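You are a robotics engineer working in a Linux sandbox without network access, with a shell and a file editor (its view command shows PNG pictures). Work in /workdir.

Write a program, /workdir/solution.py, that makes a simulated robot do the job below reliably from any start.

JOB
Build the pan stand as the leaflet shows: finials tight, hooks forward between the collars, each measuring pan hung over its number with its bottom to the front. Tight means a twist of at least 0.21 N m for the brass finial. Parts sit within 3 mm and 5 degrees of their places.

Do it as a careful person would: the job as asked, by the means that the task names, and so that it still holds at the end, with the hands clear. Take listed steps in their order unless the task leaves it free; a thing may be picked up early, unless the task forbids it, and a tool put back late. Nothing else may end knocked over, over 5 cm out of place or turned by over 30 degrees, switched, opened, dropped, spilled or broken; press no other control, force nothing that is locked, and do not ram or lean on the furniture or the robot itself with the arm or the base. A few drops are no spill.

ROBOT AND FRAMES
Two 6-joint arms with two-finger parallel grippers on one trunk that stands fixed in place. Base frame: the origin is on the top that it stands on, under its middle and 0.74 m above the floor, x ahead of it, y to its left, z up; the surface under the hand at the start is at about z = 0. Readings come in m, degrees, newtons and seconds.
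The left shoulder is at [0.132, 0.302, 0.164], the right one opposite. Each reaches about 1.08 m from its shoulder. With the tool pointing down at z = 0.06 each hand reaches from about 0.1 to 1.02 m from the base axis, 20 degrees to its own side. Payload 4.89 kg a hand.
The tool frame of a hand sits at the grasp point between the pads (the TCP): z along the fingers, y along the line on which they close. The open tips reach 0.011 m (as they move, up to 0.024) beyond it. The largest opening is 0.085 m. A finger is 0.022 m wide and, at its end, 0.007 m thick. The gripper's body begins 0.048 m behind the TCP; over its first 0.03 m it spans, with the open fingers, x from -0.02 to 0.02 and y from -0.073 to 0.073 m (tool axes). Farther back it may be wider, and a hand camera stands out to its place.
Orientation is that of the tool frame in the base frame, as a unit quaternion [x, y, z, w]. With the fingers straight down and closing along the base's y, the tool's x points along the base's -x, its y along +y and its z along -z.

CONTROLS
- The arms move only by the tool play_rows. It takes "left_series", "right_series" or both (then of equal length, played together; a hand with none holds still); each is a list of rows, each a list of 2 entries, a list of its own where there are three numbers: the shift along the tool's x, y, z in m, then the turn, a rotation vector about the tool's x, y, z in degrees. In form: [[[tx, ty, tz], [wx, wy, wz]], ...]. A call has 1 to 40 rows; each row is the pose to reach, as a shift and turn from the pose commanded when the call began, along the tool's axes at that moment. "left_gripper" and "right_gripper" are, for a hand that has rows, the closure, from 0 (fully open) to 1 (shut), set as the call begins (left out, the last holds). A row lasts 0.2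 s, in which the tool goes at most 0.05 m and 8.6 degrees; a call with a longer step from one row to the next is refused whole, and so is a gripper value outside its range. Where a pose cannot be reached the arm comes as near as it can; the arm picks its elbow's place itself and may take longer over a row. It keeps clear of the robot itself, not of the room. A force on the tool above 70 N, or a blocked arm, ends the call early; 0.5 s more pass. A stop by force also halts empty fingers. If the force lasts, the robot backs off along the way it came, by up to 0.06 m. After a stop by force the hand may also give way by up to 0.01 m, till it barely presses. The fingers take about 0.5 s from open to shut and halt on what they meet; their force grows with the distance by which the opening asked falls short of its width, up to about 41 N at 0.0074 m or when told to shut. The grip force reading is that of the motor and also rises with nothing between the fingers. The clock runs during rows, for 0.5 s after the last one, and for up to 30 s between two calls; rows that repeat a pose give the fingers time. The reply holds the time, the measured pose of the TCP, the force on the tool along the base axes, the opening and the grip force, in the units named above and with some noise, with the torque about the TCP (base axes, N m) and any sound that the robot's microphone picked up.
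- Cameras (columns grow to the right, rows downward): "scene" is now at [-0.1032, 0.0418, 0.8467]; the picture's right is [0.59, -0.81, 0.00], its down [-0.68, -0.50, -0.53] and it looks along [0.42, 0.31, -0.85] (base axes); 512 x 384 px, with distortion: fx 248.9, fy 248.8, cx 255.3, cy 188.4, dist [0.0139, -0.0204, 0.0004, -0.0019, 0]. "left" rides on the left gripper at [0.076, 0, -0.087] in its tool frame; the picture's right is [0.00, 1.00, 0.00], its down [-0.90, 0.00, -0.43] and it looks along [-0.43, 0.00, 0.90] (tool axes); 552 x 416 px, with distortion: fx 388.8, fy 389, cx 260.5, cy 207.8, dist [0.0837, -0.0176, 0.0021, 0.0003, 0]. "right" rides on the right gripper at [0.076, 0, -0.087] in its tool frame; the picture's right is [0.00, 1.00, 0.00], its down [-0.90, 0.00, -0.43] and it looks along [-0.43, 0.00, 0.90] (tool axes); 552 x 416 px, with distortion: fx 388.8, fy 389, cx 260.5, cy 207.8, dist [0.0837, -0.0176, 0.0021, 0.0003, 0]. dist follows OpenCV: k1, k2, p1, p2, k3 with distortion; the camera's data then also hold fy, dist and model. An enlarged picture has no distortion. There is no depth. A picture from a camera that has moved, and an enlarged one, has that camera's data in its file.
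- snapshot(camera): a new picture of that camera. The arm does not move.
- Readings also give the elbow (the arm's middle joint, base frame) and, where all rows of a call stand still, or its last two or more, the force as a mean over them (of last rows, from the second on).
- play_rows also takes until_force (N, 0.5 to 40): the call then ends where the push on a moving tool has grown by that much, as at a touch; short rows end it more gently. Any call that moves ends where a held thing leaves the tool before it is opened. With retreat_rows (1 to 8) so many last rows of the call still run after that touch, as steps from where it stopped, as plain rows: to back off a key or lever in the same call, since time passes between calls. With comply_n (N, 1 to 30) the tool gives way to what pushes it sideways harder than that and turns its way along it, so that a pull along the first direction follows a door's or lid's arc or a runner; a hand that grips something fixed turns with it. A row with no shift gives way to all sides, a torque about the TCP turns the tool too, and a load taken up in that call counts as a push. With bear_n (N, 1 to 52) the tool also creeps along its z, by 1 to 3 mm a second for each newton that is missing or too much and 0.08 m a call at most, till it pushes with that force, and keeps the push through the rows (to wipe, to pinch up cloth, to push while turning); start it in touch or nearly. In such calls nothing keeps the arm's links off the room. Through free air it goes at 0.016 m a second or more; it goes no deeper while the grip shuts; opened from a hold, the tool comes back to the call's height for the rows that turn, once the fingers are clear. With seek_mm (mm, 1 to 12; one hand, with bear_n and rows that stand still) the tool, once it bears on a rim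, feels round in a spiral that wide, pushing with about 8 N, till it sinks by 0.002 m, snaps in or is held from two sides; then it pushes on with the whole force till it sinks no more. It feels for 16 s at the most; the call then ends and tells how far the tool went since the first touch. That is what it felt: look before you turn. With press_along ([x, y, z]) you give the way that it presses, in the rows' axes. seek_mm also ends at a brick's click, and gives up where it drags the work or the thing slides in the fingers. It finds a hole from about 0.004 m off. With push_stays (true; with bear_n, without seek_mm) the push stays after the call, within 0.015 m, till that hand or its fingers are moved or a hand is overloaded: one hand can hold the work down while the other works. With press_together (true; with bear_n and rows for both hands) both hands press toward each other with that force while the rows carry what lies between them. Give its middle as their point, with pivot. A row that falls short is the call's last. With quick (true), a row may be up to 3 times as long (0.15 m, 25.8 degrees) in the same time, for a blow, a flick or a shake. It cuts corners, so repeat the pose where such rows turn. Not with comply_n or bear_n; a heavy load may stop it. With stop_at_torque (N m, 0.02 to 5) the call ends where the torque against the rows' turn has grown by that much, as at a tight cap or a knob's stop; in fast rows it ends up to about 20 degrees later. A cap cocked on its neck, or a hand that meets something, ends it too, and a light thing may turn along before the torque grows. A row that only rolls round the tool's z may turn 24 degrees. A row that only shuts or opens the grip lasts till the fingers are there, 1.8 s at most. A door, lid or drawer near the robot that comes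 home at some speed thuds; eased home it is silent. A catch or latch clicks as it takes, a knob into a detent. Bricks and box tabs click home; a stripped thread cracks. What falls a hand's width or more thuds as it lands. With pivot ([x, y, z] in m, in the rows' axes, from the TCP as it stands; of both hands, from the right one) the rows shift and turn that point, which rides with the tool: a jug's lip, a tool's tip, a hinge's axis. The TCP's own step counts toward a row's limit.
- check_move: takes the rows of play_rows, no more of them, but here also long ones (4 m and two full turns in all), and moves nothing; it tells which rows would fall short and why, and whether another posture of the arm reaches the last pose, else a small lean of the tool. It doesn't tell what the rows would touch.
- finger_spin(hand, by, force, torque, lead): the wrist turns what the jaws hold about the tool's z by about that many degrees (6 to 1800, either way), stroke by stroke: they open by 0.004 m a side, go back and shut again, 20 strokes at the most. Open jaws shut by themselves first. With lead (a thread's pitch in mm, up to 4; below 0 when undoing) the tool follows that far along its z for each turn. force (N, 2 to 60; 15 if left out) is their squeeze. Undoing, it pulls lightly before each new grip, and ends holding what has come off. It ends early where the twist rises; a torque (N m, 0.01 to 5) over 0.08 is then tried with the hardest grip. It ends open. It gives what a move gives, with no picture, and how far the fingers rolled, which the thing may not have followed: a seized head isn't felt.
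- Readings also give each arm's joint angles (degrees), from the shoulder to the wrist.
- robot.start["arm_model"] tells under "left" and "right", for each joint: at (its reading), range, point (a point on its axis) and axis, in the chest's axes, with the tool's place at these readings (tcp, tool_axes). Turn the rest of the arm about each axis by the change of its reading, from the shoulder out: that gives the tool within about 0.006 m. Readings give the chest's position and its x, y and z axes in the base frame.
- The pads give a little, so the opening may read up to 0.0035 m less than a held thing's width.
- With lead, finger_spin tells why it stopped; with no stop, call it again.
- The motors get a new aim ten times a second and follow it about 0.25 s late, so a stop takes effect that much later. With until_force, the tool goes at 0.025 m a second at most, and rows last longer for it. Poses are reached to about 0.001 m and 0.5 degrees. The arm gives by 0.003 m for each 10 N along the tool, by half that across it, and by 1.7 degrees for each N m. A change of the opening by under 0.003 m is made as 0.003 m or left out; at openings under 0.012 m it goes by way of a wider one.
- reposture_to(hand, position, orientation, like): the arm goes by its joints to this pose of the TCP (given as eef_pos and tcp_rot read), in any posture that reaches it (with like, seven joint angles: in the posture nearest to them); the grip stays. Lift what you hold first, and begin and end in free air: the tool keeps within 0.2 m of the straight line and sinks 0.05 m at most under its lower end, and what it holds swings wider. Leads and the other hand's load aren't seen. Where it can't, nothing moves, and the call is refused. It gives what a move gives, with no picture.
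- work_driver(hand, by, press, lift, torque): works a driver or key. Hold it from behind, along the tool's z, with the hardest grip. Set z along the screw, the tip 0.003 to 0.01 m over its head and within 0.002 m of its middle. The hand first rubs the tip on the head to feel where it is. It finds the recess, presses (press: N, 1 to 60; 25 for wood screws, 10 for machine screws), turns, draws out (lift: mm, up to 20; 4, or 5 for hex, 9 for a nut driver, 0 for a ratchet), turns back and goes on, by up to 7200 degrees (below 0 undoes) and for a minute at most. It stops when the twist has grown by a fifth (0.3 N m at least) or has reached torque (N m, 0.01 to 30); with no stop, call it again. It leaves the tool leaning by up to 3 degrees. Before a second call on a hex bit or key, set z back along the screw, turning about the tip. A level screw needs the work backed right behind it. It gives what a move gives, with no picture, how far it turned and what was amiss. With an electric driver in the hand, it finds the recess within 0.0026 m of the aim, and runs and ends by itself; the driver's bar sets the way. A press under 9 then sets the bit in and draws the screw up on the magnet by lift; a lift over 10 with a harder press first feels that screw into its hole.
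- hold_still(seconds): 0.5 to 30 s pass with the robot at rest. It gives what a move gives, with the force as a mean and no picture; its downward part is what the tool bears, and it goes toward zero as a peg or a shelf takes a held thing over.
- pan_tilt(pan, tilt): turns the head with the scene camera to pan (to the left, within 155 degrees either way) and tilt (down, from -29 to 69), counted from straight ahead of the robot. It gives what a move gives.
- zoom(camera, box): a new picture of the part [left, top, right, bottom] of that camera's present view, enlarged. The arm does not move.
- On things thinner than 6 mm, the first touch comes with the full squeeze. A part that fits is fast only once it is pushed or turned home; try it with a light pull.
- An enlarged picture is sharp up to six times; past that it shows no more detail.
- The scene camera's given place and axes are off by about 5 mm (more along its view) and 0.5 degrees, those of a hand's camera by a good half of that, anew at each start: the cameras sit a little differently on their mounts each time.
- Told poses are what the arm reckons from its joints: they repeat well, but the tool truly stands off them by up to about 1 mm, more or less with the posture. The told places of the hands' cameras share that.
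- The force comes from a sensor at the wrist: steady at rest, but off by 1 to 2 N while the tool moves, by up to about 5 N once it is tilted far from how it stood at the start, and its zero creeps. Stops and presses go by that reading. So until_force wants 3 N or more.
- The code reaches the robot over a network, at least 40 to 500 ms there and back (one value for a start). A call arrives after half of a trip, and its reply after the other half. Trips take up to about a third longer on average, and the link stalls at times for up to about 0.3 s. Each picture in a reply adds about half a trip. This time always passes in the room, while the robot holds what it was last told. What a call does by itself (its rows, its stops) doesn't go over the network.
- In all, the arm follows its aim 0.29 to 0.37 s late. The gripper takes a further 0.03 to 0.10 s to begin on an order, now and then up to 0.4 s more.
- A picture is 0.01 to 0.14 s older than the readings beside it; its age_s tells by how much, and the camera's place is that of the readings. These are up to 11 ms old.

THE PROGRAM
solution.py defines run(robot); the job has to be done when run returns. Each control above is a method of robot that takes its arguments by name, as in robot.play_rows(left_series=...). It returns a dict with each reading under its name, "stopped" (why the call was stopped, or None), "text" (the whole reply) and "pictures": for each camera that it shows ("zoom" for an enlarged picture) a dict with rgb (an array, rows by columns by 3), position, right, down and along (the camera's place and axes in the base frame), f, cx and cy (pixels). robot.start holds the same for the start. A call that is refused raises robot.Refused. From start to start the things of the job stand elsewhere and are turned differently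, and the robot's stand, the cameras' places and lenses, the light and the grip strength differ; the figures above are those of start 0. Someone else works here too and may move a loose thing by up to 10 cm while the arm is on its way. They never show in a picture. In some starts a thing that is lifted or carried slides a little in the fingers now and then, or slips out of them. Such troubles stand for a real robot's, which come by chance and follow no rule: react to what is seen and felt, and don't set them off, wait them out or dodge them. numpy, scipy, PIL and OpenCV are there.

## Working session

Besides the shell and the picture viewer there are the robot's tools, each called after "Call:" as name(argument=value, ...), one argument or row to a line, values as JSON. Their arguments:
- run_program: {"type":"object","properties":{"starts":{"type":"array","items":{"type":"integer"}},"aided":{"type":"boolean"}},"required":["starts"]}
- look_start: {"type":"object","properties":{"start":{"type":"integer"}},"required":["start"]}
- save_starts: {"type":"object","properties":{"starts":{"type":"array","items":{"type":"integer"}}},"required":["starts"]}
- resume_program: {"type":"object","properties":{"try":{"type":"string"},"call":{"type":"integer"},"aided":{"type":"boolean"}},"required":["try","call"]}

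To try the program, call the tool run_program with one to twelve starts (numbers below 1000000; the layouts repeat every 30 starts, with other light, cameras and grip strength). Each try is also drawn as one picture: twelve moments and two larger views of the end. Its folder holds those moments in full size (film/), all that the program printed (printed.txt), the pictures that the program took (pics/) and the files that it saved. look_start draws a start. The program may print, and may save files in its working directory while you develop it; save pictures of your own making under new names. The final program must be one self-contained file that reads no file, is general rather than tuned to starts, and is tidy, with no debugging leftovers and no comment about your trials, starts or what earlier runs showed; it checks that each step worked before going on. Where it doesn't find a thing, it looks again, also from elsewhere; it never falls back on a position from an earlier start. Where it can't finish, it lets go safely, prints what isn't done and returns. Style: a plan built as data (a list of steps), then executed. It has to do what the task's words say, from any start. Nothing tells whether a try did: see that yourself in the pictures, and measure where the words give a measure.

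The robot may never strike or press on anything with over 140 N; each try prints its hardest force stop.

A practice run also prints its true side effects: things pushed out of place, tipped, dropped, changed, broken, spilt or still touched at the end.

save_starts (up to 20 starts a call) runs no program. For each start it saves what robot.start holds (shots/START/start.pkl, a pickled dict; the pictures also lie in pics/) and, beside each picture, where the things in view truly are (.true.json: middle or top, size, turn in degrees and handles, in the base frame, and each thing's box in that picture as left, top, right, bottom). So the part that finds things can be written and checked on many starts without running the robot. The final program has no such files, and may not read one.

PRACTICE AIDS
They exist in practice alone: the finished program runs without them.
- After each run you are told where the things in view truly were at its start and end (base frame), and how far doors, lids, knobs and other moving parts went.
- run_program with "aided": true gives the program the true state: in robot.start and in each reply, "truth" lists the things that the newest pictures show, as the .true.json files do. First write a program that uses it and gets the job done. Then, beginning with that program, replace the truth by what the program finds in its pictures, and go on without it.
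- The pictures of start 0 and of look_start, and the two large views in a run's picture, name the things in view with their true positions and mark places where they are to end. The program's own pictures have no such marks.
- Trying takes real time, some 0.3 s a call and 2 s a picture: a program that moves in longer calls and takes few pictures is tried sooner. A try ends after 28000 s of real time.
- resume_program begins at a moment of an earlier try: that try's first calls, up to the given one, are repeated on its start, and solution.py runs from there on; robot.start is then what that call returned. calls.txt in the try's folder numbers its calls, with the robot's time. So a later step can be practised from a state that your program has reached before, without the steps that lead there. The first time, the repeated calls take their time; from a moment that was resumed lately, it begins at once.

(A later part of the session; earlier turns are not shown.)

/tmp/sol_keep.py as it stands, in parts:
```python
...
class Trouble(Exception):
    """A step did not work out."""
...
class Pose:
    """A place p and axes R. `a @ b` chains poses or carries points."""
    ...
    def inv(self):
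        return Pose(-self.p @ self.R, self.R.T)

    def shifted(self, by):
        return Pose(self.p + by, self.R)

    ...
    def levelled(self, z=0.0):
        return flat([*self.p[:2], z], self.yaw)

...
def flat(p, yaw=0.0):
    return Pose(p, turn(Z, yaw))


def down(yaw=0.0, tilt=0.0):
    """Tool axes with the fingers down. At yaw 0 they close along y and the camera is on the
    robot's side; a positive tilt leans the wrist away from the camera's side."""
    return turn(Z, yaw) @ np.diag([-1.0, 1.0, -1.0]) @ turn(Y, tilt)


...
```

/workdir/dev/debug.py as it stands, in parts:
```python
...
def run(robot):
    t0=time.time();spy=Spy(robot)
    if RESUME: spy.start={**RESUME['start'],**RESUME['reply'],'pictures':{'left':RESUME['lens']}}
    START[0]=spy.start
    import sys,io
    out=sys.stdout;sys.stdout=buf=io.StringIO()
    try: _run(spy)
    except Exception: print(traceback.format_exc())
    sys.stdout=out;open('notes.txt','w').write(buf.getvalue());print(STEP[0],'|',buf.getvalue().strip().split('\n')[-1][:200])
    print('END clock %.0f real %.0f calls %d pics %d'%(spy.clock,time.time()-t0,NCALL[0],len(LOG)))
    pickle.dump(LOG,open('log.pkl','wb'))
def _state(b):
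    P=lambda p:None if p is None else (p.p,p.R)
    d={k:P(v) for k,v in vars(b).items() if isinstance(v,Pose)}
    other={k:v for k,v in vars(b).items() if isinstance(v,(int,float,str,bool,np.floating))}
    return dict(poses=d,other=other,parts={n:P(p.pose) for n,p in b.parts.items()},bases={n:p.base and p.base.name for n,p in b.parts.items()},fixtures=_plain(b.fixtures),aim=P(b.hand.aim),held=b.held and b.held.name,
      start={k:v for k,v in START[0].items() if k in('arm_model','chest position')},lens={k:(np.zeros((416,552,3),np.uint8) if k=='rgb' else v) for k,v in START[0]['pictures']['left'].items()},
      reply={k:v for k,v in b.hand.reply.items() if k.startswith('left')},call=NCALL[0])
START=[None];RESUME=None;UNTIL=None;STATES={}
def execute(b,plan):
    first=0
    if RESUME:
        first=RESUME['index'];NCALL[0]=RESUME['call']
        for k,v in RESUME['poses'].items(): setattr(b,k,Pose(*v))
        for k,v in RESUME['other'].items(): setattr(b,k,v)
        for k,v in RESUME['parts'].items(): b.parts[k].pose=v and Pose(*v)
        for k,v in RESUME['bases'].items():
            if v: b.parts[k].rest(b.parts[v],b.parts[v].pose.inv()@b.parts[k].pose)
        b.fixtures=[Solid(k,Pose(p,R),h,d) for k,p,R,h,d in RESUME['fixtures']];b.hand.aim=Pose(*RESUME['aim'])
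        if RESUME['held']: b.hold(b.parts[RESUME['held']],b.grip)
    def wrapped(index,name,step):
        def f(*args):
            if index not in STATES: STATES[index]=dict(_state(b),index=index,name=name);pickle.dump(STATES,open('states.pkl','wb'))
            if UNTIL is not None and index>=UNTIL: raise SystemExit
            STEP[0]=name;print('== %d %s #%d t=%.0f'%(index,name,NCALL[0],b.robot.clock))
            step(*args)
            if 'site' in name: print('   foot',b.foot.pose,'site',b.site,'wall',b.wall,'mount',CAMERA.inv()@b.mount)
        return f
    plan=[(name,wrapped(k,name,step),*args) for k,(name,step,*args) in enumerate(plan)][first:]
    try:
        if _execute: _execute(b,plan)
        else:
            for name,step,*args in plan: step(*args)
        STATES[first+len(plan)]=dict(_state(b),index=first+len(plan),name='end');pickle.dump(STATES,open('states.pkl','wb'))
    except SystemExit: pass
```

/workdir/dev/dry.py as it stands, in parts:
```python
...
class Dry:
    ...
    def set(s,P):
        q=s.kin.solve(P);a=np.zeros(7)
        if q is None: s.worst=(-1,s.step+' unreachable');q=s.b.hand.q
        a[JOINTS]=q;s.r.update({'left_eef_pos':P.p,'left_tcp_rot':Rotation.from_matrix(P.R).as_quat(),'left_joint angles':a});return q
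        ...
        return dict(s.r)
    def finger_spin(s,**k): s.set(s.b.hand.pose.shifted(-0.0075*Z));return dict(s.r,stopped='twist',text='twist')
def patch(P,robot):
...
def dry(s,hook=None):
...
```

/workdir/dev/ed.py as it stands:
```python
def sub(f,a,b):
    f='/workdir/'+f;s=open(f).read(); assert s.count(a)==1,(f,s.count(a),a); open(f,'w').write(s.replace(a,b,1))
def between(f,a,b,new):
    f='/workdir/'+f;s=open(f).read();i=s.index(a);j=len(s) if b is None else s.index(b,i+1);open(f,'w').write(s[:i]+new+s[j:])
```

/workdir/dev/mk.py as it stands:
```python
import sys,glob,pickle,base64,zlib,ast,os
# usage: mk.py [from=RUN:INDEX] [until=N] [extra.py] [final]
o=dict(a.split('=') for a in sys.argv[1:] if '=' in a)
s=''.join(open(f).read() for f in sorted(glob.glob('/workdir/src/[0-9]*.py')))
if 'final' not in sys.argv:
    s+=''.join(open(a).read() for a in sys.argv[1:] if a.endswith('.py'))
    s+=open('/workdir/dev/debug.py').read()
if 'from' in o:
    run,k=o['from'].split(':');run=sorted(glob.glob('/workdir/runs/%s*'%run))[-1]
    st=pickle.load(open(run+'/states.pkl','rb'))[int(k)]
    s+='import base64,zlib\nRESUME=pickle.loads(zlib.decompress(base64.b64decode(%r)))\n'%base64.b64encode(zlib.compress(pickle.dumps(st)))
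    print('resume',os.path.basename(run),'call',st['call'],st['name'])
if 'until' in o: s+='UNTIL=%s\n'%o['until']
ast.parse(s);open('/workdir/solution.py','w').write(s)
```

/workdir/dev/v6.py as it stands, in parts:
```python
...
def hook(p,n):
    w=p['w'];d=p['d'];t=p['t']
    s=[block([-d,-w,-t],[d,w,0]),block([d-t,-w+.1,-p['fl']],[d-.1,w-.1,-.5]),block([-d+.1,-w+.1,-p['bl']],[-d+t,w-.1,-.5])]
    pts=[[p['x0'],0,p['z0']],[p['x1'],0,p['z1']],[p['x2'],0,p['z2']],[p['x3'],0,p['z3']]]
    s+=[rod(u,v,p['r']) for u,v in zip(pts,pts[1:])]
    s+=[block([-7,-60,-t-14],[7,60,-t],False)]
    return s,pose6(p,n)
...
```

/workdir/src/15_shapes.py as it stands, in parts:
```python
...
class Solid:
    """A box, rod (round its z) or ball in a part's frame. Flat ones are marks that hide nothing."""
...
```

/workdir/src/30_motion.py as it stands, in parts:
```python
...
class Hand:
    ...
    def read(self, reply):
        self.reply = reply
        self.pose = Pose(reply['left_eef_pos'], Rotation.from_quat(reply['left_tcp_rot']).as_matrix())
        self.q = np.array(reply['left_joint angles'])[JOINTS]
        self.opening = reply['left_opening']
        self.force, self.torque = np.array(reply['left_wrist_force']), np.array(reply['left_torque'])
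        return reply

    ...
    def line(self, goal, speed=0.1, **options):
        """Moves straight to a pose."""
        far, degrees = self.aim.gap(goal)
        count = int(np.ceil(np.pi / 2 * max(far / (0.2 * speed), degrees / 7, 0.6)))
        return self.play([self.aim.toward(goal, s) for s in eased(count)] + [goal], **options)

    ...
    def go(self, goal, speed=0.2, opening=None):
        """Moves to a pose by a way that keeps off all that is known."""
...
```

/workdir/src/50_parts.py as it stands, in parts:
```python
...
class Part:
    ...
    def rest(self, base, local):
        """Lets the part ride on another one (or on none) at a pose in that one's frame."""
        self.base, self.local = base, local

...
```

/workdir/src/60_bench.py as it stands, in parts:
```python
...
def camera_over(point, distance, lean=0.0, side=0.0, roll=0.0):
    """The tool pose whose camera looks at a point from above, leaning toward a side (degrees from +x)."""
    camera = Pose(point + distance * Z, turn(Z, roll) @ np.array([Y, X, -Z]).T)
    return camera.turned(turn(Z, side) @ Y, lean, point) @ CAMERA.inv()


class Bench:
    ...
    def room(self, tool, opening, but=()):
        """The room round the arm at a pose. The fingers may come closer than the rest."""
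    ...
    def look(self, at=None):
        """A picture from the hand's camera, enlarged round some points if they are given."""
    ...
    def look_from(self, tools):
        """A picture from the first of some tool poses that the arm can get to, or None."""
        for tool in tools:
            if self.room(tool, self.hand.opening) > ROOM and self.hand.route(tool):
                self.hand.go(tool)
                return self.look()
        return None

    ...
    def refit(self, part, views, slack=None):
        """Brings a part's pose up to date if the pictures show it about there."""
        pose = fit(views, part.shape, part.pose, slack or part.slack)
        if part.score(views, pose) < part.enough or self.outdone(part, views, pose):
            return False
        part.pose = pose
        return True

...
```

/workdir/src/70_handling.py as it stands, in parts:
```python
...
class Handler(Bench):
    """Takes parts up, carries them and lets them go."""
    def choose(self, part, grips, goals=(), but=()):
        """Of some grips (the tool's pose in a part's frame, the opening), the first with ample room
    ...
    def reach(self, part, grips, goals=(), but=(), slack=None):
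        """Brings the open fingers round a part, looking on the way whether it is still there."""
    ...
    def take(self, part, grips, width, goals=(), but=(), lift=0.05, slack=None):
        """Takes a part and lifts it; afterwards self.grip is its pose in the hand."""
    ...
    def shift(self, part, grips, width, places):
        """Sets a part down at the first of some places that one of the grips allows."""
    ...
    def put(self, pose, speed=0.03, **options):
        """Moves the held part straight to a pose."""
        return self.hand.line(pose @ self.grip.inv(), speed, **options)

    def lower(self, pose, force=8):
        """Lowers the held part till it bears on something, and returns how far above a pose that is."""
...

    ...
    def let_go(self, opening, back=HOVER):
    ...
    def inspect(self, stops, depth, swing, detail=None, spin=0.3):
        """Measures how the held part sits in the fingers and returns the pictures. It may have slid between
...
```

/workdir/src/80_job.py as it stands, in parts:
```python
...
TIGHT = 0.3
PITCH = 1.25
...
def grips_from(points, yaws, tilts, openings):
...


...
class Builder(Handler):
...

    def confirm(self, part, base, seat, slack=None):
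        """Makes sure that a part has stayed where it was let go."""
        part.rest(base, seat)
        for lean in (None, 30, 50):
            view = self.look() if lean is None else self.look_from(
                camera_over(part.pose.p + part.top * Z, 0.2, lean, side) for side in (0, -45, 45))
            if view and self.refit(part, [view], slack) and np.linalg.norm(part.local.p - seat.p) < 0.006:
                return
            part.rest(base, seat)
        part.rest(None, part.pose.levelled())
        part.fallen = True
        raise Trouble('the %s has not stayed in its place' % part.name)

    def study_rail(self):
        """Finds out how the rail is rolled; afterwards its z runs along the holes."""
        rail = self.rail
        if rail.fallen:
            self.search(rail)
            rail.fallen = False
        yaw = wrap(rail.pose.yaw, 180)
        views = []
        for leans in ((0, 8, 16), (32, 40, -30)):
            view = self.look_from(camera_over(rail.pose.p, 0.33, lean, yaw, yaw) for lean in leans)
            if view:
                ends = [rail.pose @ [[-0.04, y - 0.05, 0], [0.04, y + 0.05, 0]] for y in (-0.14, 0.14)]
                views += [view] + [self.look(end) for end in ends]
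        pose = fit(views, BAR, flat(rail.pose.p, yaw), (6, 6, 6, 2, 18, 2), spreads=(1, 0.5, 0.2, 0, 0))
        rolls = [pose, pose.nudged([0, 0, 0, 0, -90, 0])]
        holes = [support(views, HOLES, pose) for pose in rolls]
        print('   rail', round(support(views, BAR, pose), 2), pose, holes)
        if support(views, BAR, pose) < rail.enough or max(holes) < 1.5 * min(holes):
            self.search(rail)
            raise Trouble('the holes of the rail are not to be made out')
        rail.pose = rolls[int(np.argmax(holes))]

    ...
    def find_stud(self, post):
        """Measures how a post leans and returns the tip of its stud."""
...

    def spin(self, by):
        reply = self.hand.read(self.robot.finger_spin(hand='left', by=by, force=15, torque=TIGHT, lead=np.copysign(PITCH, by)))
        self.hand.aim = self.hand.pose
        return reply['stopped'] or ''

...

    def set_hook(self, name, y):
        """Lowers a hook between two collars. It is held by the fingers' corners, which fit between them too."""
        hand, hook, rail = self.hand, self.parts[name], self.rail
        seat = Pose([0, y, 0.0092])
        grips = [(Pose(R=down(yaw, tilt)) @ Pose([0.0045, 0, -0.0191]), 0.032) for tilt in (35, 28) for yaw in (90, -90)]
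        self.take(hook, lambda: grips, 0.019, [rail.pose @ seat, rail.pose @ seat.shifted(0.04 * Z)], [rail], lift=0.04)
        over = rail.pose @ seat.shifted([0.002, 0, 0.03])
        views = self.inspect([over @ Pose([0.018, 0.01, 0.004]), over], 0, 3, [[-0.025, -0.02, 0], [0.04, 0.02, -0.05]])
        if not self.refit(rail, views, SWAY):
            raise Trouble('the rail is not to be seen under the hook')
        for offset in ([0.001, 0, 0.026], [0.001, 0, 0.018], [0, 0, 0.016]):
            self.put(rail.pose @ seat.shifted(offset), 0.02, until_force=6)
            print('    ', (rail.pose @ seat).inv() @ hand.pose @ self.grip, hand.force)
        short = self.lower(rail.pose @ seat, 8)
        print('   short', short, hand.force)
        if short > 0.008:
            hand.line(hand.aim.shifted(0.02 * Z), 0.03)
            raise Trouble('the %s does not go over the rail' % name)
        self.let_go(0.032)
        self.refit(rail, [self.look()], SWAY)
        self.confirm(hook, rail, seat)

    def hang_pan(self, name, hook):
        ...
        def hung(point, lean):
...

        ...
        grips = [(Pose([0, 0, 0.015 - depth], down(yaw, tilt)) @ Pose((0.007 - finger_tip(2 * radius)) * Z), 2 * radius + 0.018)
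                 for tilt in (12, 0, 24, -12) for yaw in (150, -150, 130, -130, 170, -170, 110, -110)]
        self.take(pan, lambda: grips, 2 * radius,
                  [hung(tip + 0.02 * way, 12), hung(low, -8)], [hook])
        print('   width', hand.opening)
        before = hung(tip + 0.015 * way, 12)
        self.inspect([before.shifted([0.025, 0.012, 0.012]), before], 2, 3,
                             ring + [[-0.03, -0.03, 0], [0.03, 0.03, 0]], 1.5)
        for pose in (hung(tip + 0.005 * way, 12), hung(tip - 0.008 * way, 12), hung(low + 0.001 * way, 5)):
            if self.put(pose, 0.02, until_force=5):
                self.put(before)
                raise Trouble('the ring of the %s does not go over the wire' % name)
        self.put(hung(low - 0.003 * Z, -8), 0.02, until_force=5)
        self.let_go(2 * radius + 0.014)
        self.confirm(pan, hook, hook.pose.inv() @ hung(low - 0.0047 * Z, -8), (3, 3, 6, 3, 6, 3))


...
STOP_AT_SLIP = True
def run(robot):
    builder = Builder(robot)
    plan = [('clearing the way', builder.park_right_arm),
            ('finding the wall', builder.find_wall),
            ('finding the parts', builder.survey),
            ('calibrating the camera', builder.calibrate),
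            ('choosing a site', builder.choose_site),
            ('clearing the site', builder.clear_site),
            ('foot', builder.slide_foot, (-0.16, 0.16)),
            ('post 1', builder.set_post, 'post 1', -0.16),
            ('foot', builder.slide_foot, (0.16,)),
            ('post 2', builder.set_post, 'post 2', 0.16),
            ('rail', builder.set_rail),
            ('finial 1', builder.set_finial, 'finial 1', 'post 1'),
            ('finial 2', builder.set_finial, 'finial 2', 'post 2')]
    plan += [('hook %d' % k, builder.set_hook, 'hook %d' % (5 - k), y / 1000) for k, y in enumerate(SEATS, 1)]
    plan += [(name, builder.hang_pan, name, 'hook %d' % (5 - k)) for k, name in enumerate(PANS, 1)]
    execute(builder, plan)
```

```bash
cd /workdir/dev && cat > /tmp/e3.py <<'EOF'
from ed import *
S='src/15_shapes.py';K='src/20_kinematics.py';M='src/30_motion.py';P='src/50_parts.py';B='src/60_bench.py';H='src/70_handling.py';J='src/80_job.py'
between(J,"    def confirm(self","    def study_rail(self",'''    def confirm(self, part, base, seat, slack=None, point=(0, 0, 0)):
        """Makes sure that a part, or a point of it, has stayed where it was let go."""
        for lean in (None, 30, 50):
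            part.rest(base, seat)
            view = self.look() if lean is None else self.look_from(
                camera_over(part.pose.p + part.top * Z, 0.2, lean, side) for side in (0, -45, 45))
            if view and self.refit(part, [view], slack) and np.linalg.norm(part.local @ point - seat @ point) < 0.006:
                return
        part.rest(None, part.pose.levelled())
        part.fallen = True
        raise Trouble('the %s has not stayed in its place' % part.name)

''')
between(J,"    def spin(self","    def set_hook(self",'''    def start_finial(self, finial, post, grips):
        """Sets a finial on the tip of a stud."""
        if self.held is not finial:
            self.find_stud(post)
            if not self.choose(finial, grips):
                slanted = [(Pose([0, 0, 0.009], down(yaw, tilt)) @ Pose(-0.0195 * Z), 0.05) for tilt in (15, 25) for yaw in (0, 45, -45, 90)]
                places = [flat(self.parts['hook board'].pose @ [0.09, y, 0.012]) for y in (-0.02, -0.05, -0.08)]
                self.shift(finial, lambda: slanted, 0.028, [p for p in places if self.room(p @ grips[0][0], 0.05) > 0.016])
        tip = flat(post.pose @ [0, 0, 0.222])
        over = tip.shifted(0.014 * Z)
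        self.take(finial, lambda: grips, 0.028, [tip.shifted(-0.008 * Z), tip.shifted(0.03 * Z)])
        self.inspect([over @ Pose([0.025, 0.012, 0.005]), over], 1, 0.5, [[-0.025, -0.025, 0], [0.025, 0.025, 0.02]])
        self.put(tip.shifted(0.004 * Z), until_force=5)
        short = self.lower(tip.shifted(-0.002 * Z), 5)
        print('   short', short, self.hand.force)
        if abs(short) > 0.004:
            self.put(over)
            raise Trouble('the %s does not meet its stud' % finial.name)

    def spin(self, by):
        """Turns what is between the fingers along the thread and tells whether it has become tight."""
        hand = self.hand
        reply = hand.read(self.robot.finger_spin(hand='left', by=by, force=15, torque=TIGHT, lead=float(np.copysign(PITCH, by))))
        hand.aim = hand.pose
        return 'twist' in (reply['stopped'] or '')

    def set_finial(self, name, post):
        """Screws a finial down on a stud."""
        hand, finial, post = self.hand, self.parts[name], self.parts[post]
        grips = grips_from([[0, 0, 0.0262]], (0, 45, -45, 90, -90), [0], [0.05])
        seat = Pose([0, 0, 0.214])
        if finial.base is post:
            self.reach(finial, lambda: grips, slack=(2, 2, 1, 0, 0, 0))
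        else:
            self.start_finial(finial, post, grips)
        home = self.foot.pose @ (post.local.p + seat.p + grips[0][0].p)
        for _ in range(6):
            tight = self.spin(1200)
            print('   spun', hand.pose.p - home, hand.force)
            if tight or hand.pose.p[2] < home[2] - 0.005:
                break
            hand.line(Pose([*home[:2], hand.aim.p[2]], hand.aim.R), 0.02)
        if tight and hand.pose.p[2] > home[2] + 0.003:
            self.spin(-1800)
            tight = False
        self.let_go(0.045, 0.04)
        self.confirm(finial, post, seat, (2, 2, 3, 0, 0, 0))
        if not tight:
            raise Trouble('the %s is not tight' % name)

''')
sub(J,"        if short > 0.008:\n            hand.line(hand.aim.shifted(0.02 * Z), 0.03)","        if short > 0.004:\n            hand.line(hand.aim.shifted(0.03 * Z), 0.03)")
between(J,"        for pose in (hung(tip + 0.005 * way","def run(robot)",'''        threading = [hung(tip + 0.005 * way, 12), hung(tip - 0.008 * way, 12), hung(low + 0.001 * way, 5), hung(low, -8)]
        seat = hung(low - 0.004 * Z, -8)
        passed = list(itertools.takewhile(lambda pose: not self.put(pose, 0.02, until_force=5), threading))
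        short = self.lower(seat, 4) if len(passed) > 2 else 1
        print('   short', short, hand.force)
        if abs(short) > 0.0035:
            for pose in passed[::-1] + [before]:
                self.put(pose, 0.02)
            raise Trouble('the ring of the %s does not go over the wire' % name)
        self.let_go(2 * radius + 0.014)
        self.confirm(pan, hook, hook.pose.inv() @ seat, (3, 3, 6, 3, 6, 3), ring)


def attempt(builder, name, step, *arguments):
    try:
        step(*arguments)
        return True
    except (Trouble, builder.robot.Refused) as trouble:
        print('%s: %s' % (name, trouble))
        if isinstance(trouble, Slipped):
            builder.forget()
        return False


def execute(builder, plan):
    """Tries each step up to six times; after every second try, what is still held is put back."""
    for k, entry in enumerate(plan):
        for count in range(6):
            if attempt(builder, *entry):
                break
            if builder.held and count % 2:
                attempt(builder, 'putting back', builder.put_back)
        else:
            print('Not done:', ', '.join(name for name, *_ in plan[k:]))
            return


''')
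D='dev/debug.py'
sub(D,"START=[None];","""_forget=Handler.forget;STOP=[True]
def forget(b):
    print('   SLIP',b.held.name,'hand',b.hand.pose,'part',b.hand.pose@b.grip,'from',b.origin)
    _forget(b);STATES[99]=dict(_state(b),index=INDEX[0],name='slip');pickle.dump(STATES,open('states.pkl','wb'))
    if STOP[0]: raise SystemExit
Handler.forget=forget;INDEX=[0]
START=[None];""")
sub(D,"            STEP[0]=name;print","            INDEX[0]=index;STEP[0]=name;print")
sub(D,"bases={n:p.base and p.base.name for n,p in b.parts.items()},","bases={n:p.base and p.base.name for n,p in b.parts.items()},fallen={n:p.fallen for n,p in b.parts.items()},")
sub(D,"        b.fixtures=[Solid(","        for k,v in RESUME.get('fallen',{}).items(): b.parts[k].fallen=v\n        b.fixtures=[Solid(")
sub(D,"    if RESUME: spy.start={**RESUME['start'],","    if RESUME: spy.start={'left_torque':[0,0,0],**RESUME['start'],")
sub('dev/dry.py',"s.set(s.b.hand.pose.shifted(-0.0075*Z))","s.set(s.b.hand.pose.shifted(-0.006*Z))")
EOF
PYTHONPATH=. python3 /tmp/e3.py && V=1 ./dryall.sh 2>&1 | cut -c1-260
```

```text
0 9s rows 2780 worst 14 60 ml pan move [75. -3.] 0 takes 16 board [0.005 3.   ]
1 8s rows 2858 worst 13 hook 3 move [60.  0.] 8 takes 17 board [0. 0.]
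2 9s rows 2789 worst 13 hook 3 move [60.  3.] 9 takes 16 board [0. 0.]
3 9s rows 2940 worst 13 hook 2 move [75.  0.] 3 takes 18 board [0.02 0.  ]
4 9s rows 2866 worst 12 hook 4 move [ 60. -24.] -2 takes 17 board [0. 0.]
5 9s rows 2894 worst 13 80 ml pan move [75. -6.] 2 takes 17 board [0. 0.]
6 8s rows 2846 worst 13 hook 3 move [60. -9.] 6 takes 17 board [0. 0.]
7 9s rows 2929 worst 13 hook 3 move [120.  -3.] 6 takes 17 board [ 0.015 12.   ]
8 9s rows 3028 worst 12 hook 2 move [90. -0.] -1 takes 18 board [0.03 0.  ]
9 9s rows 2923 worst 11 80 ml pan move [98. -0.] -1 takes 17 board [0.005 6.   ]
10 9s rows 2725 worst 12 80 ml pan move [60.  6.] 5 takes 16 board [0. 0.]
11 10s rows 2776 worst 12 80 ml pan move [ 30. -21.] 10 takes 16 board [0. 0.]
12 8s rows 2843 worst 13 80 ml pan move [60. -0.] 10 takes 17 board [ 0.015 21.   ]
13 12s rows 2947 worst 12 80 ml pan move [60.  3.] 7 takes 17 board [ 0.005 12.   ]
14 8s rows 2883 worst 12 80 ml pan move [105.  15.] -2 takes 17 board [ 0.03 21.  ]
15 9s rows 2800 worst 13 80 ml pan move [75.  6.] 8 takes 16 board [0. 0.]
16 10s rows 2758 worst 8 80 ml pan move [60. -3.] 9 takes 16 board [0. 0.]
17 8s rows 2792 worst 13 80 ml pan move [68. 33.] 7 takes 16 board [0. 0.]
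18 9s rows 2799 worst 13 80 ml pan move [45. -6.] 14 takes 16 board [0. 0.]
19 8s rows 2741 worst 13 hook 2 move [75.  3.] -1 takes 16 board [0. 0.]
20 10s rows 3025 worst 10 80 ml pan move [90. 12.] -5 takes 18 board [0.025 3.   ]
21 9s rows 2975 worst 14 hook 3 move [90. -3.] -4 takes 18 board [0. 3.]
22 11s rows 2918 worst 3 80 ml pan hang_pan/let_go/line finial 1 3, rail board 12 move [60. -0.] 2 takes 17 board [0. 0.]
23 8s rows 2774 worst 13 80 ml pan move [90.  0.] 0 takes 16 board [0. 0.]
24 8s rows 2694 worst 14 60 ml pan move [60.  0.] -2 takes 15 board [0. 0.]
25 8s rows 2768 worst 13 80 ml pan move [90.  0.] 5 takes 16 board [0. 0.]
26 8s rows 2812 worst 12 hook 3 move [90.  6.] 11 takes 16 board [0. 0.]
27 8s rows 2861 worst 13 hook 3 move [ 75. -12.] -3 takes 17 board [0.015 9.   ]
28 8s rows 2731 worst 13 80 ml pan move [ 60. -30.] -2 takes 16 board [0. 0.]
29 8s rows 2878 worst 13 hook 2 move [105.   0.] -1 takes 17 board [0.035 0.   ]
```

```bash
cd /workdir && python3 dev/mk.py && wc -l solution.py
```

```text
1589 solution.py
```

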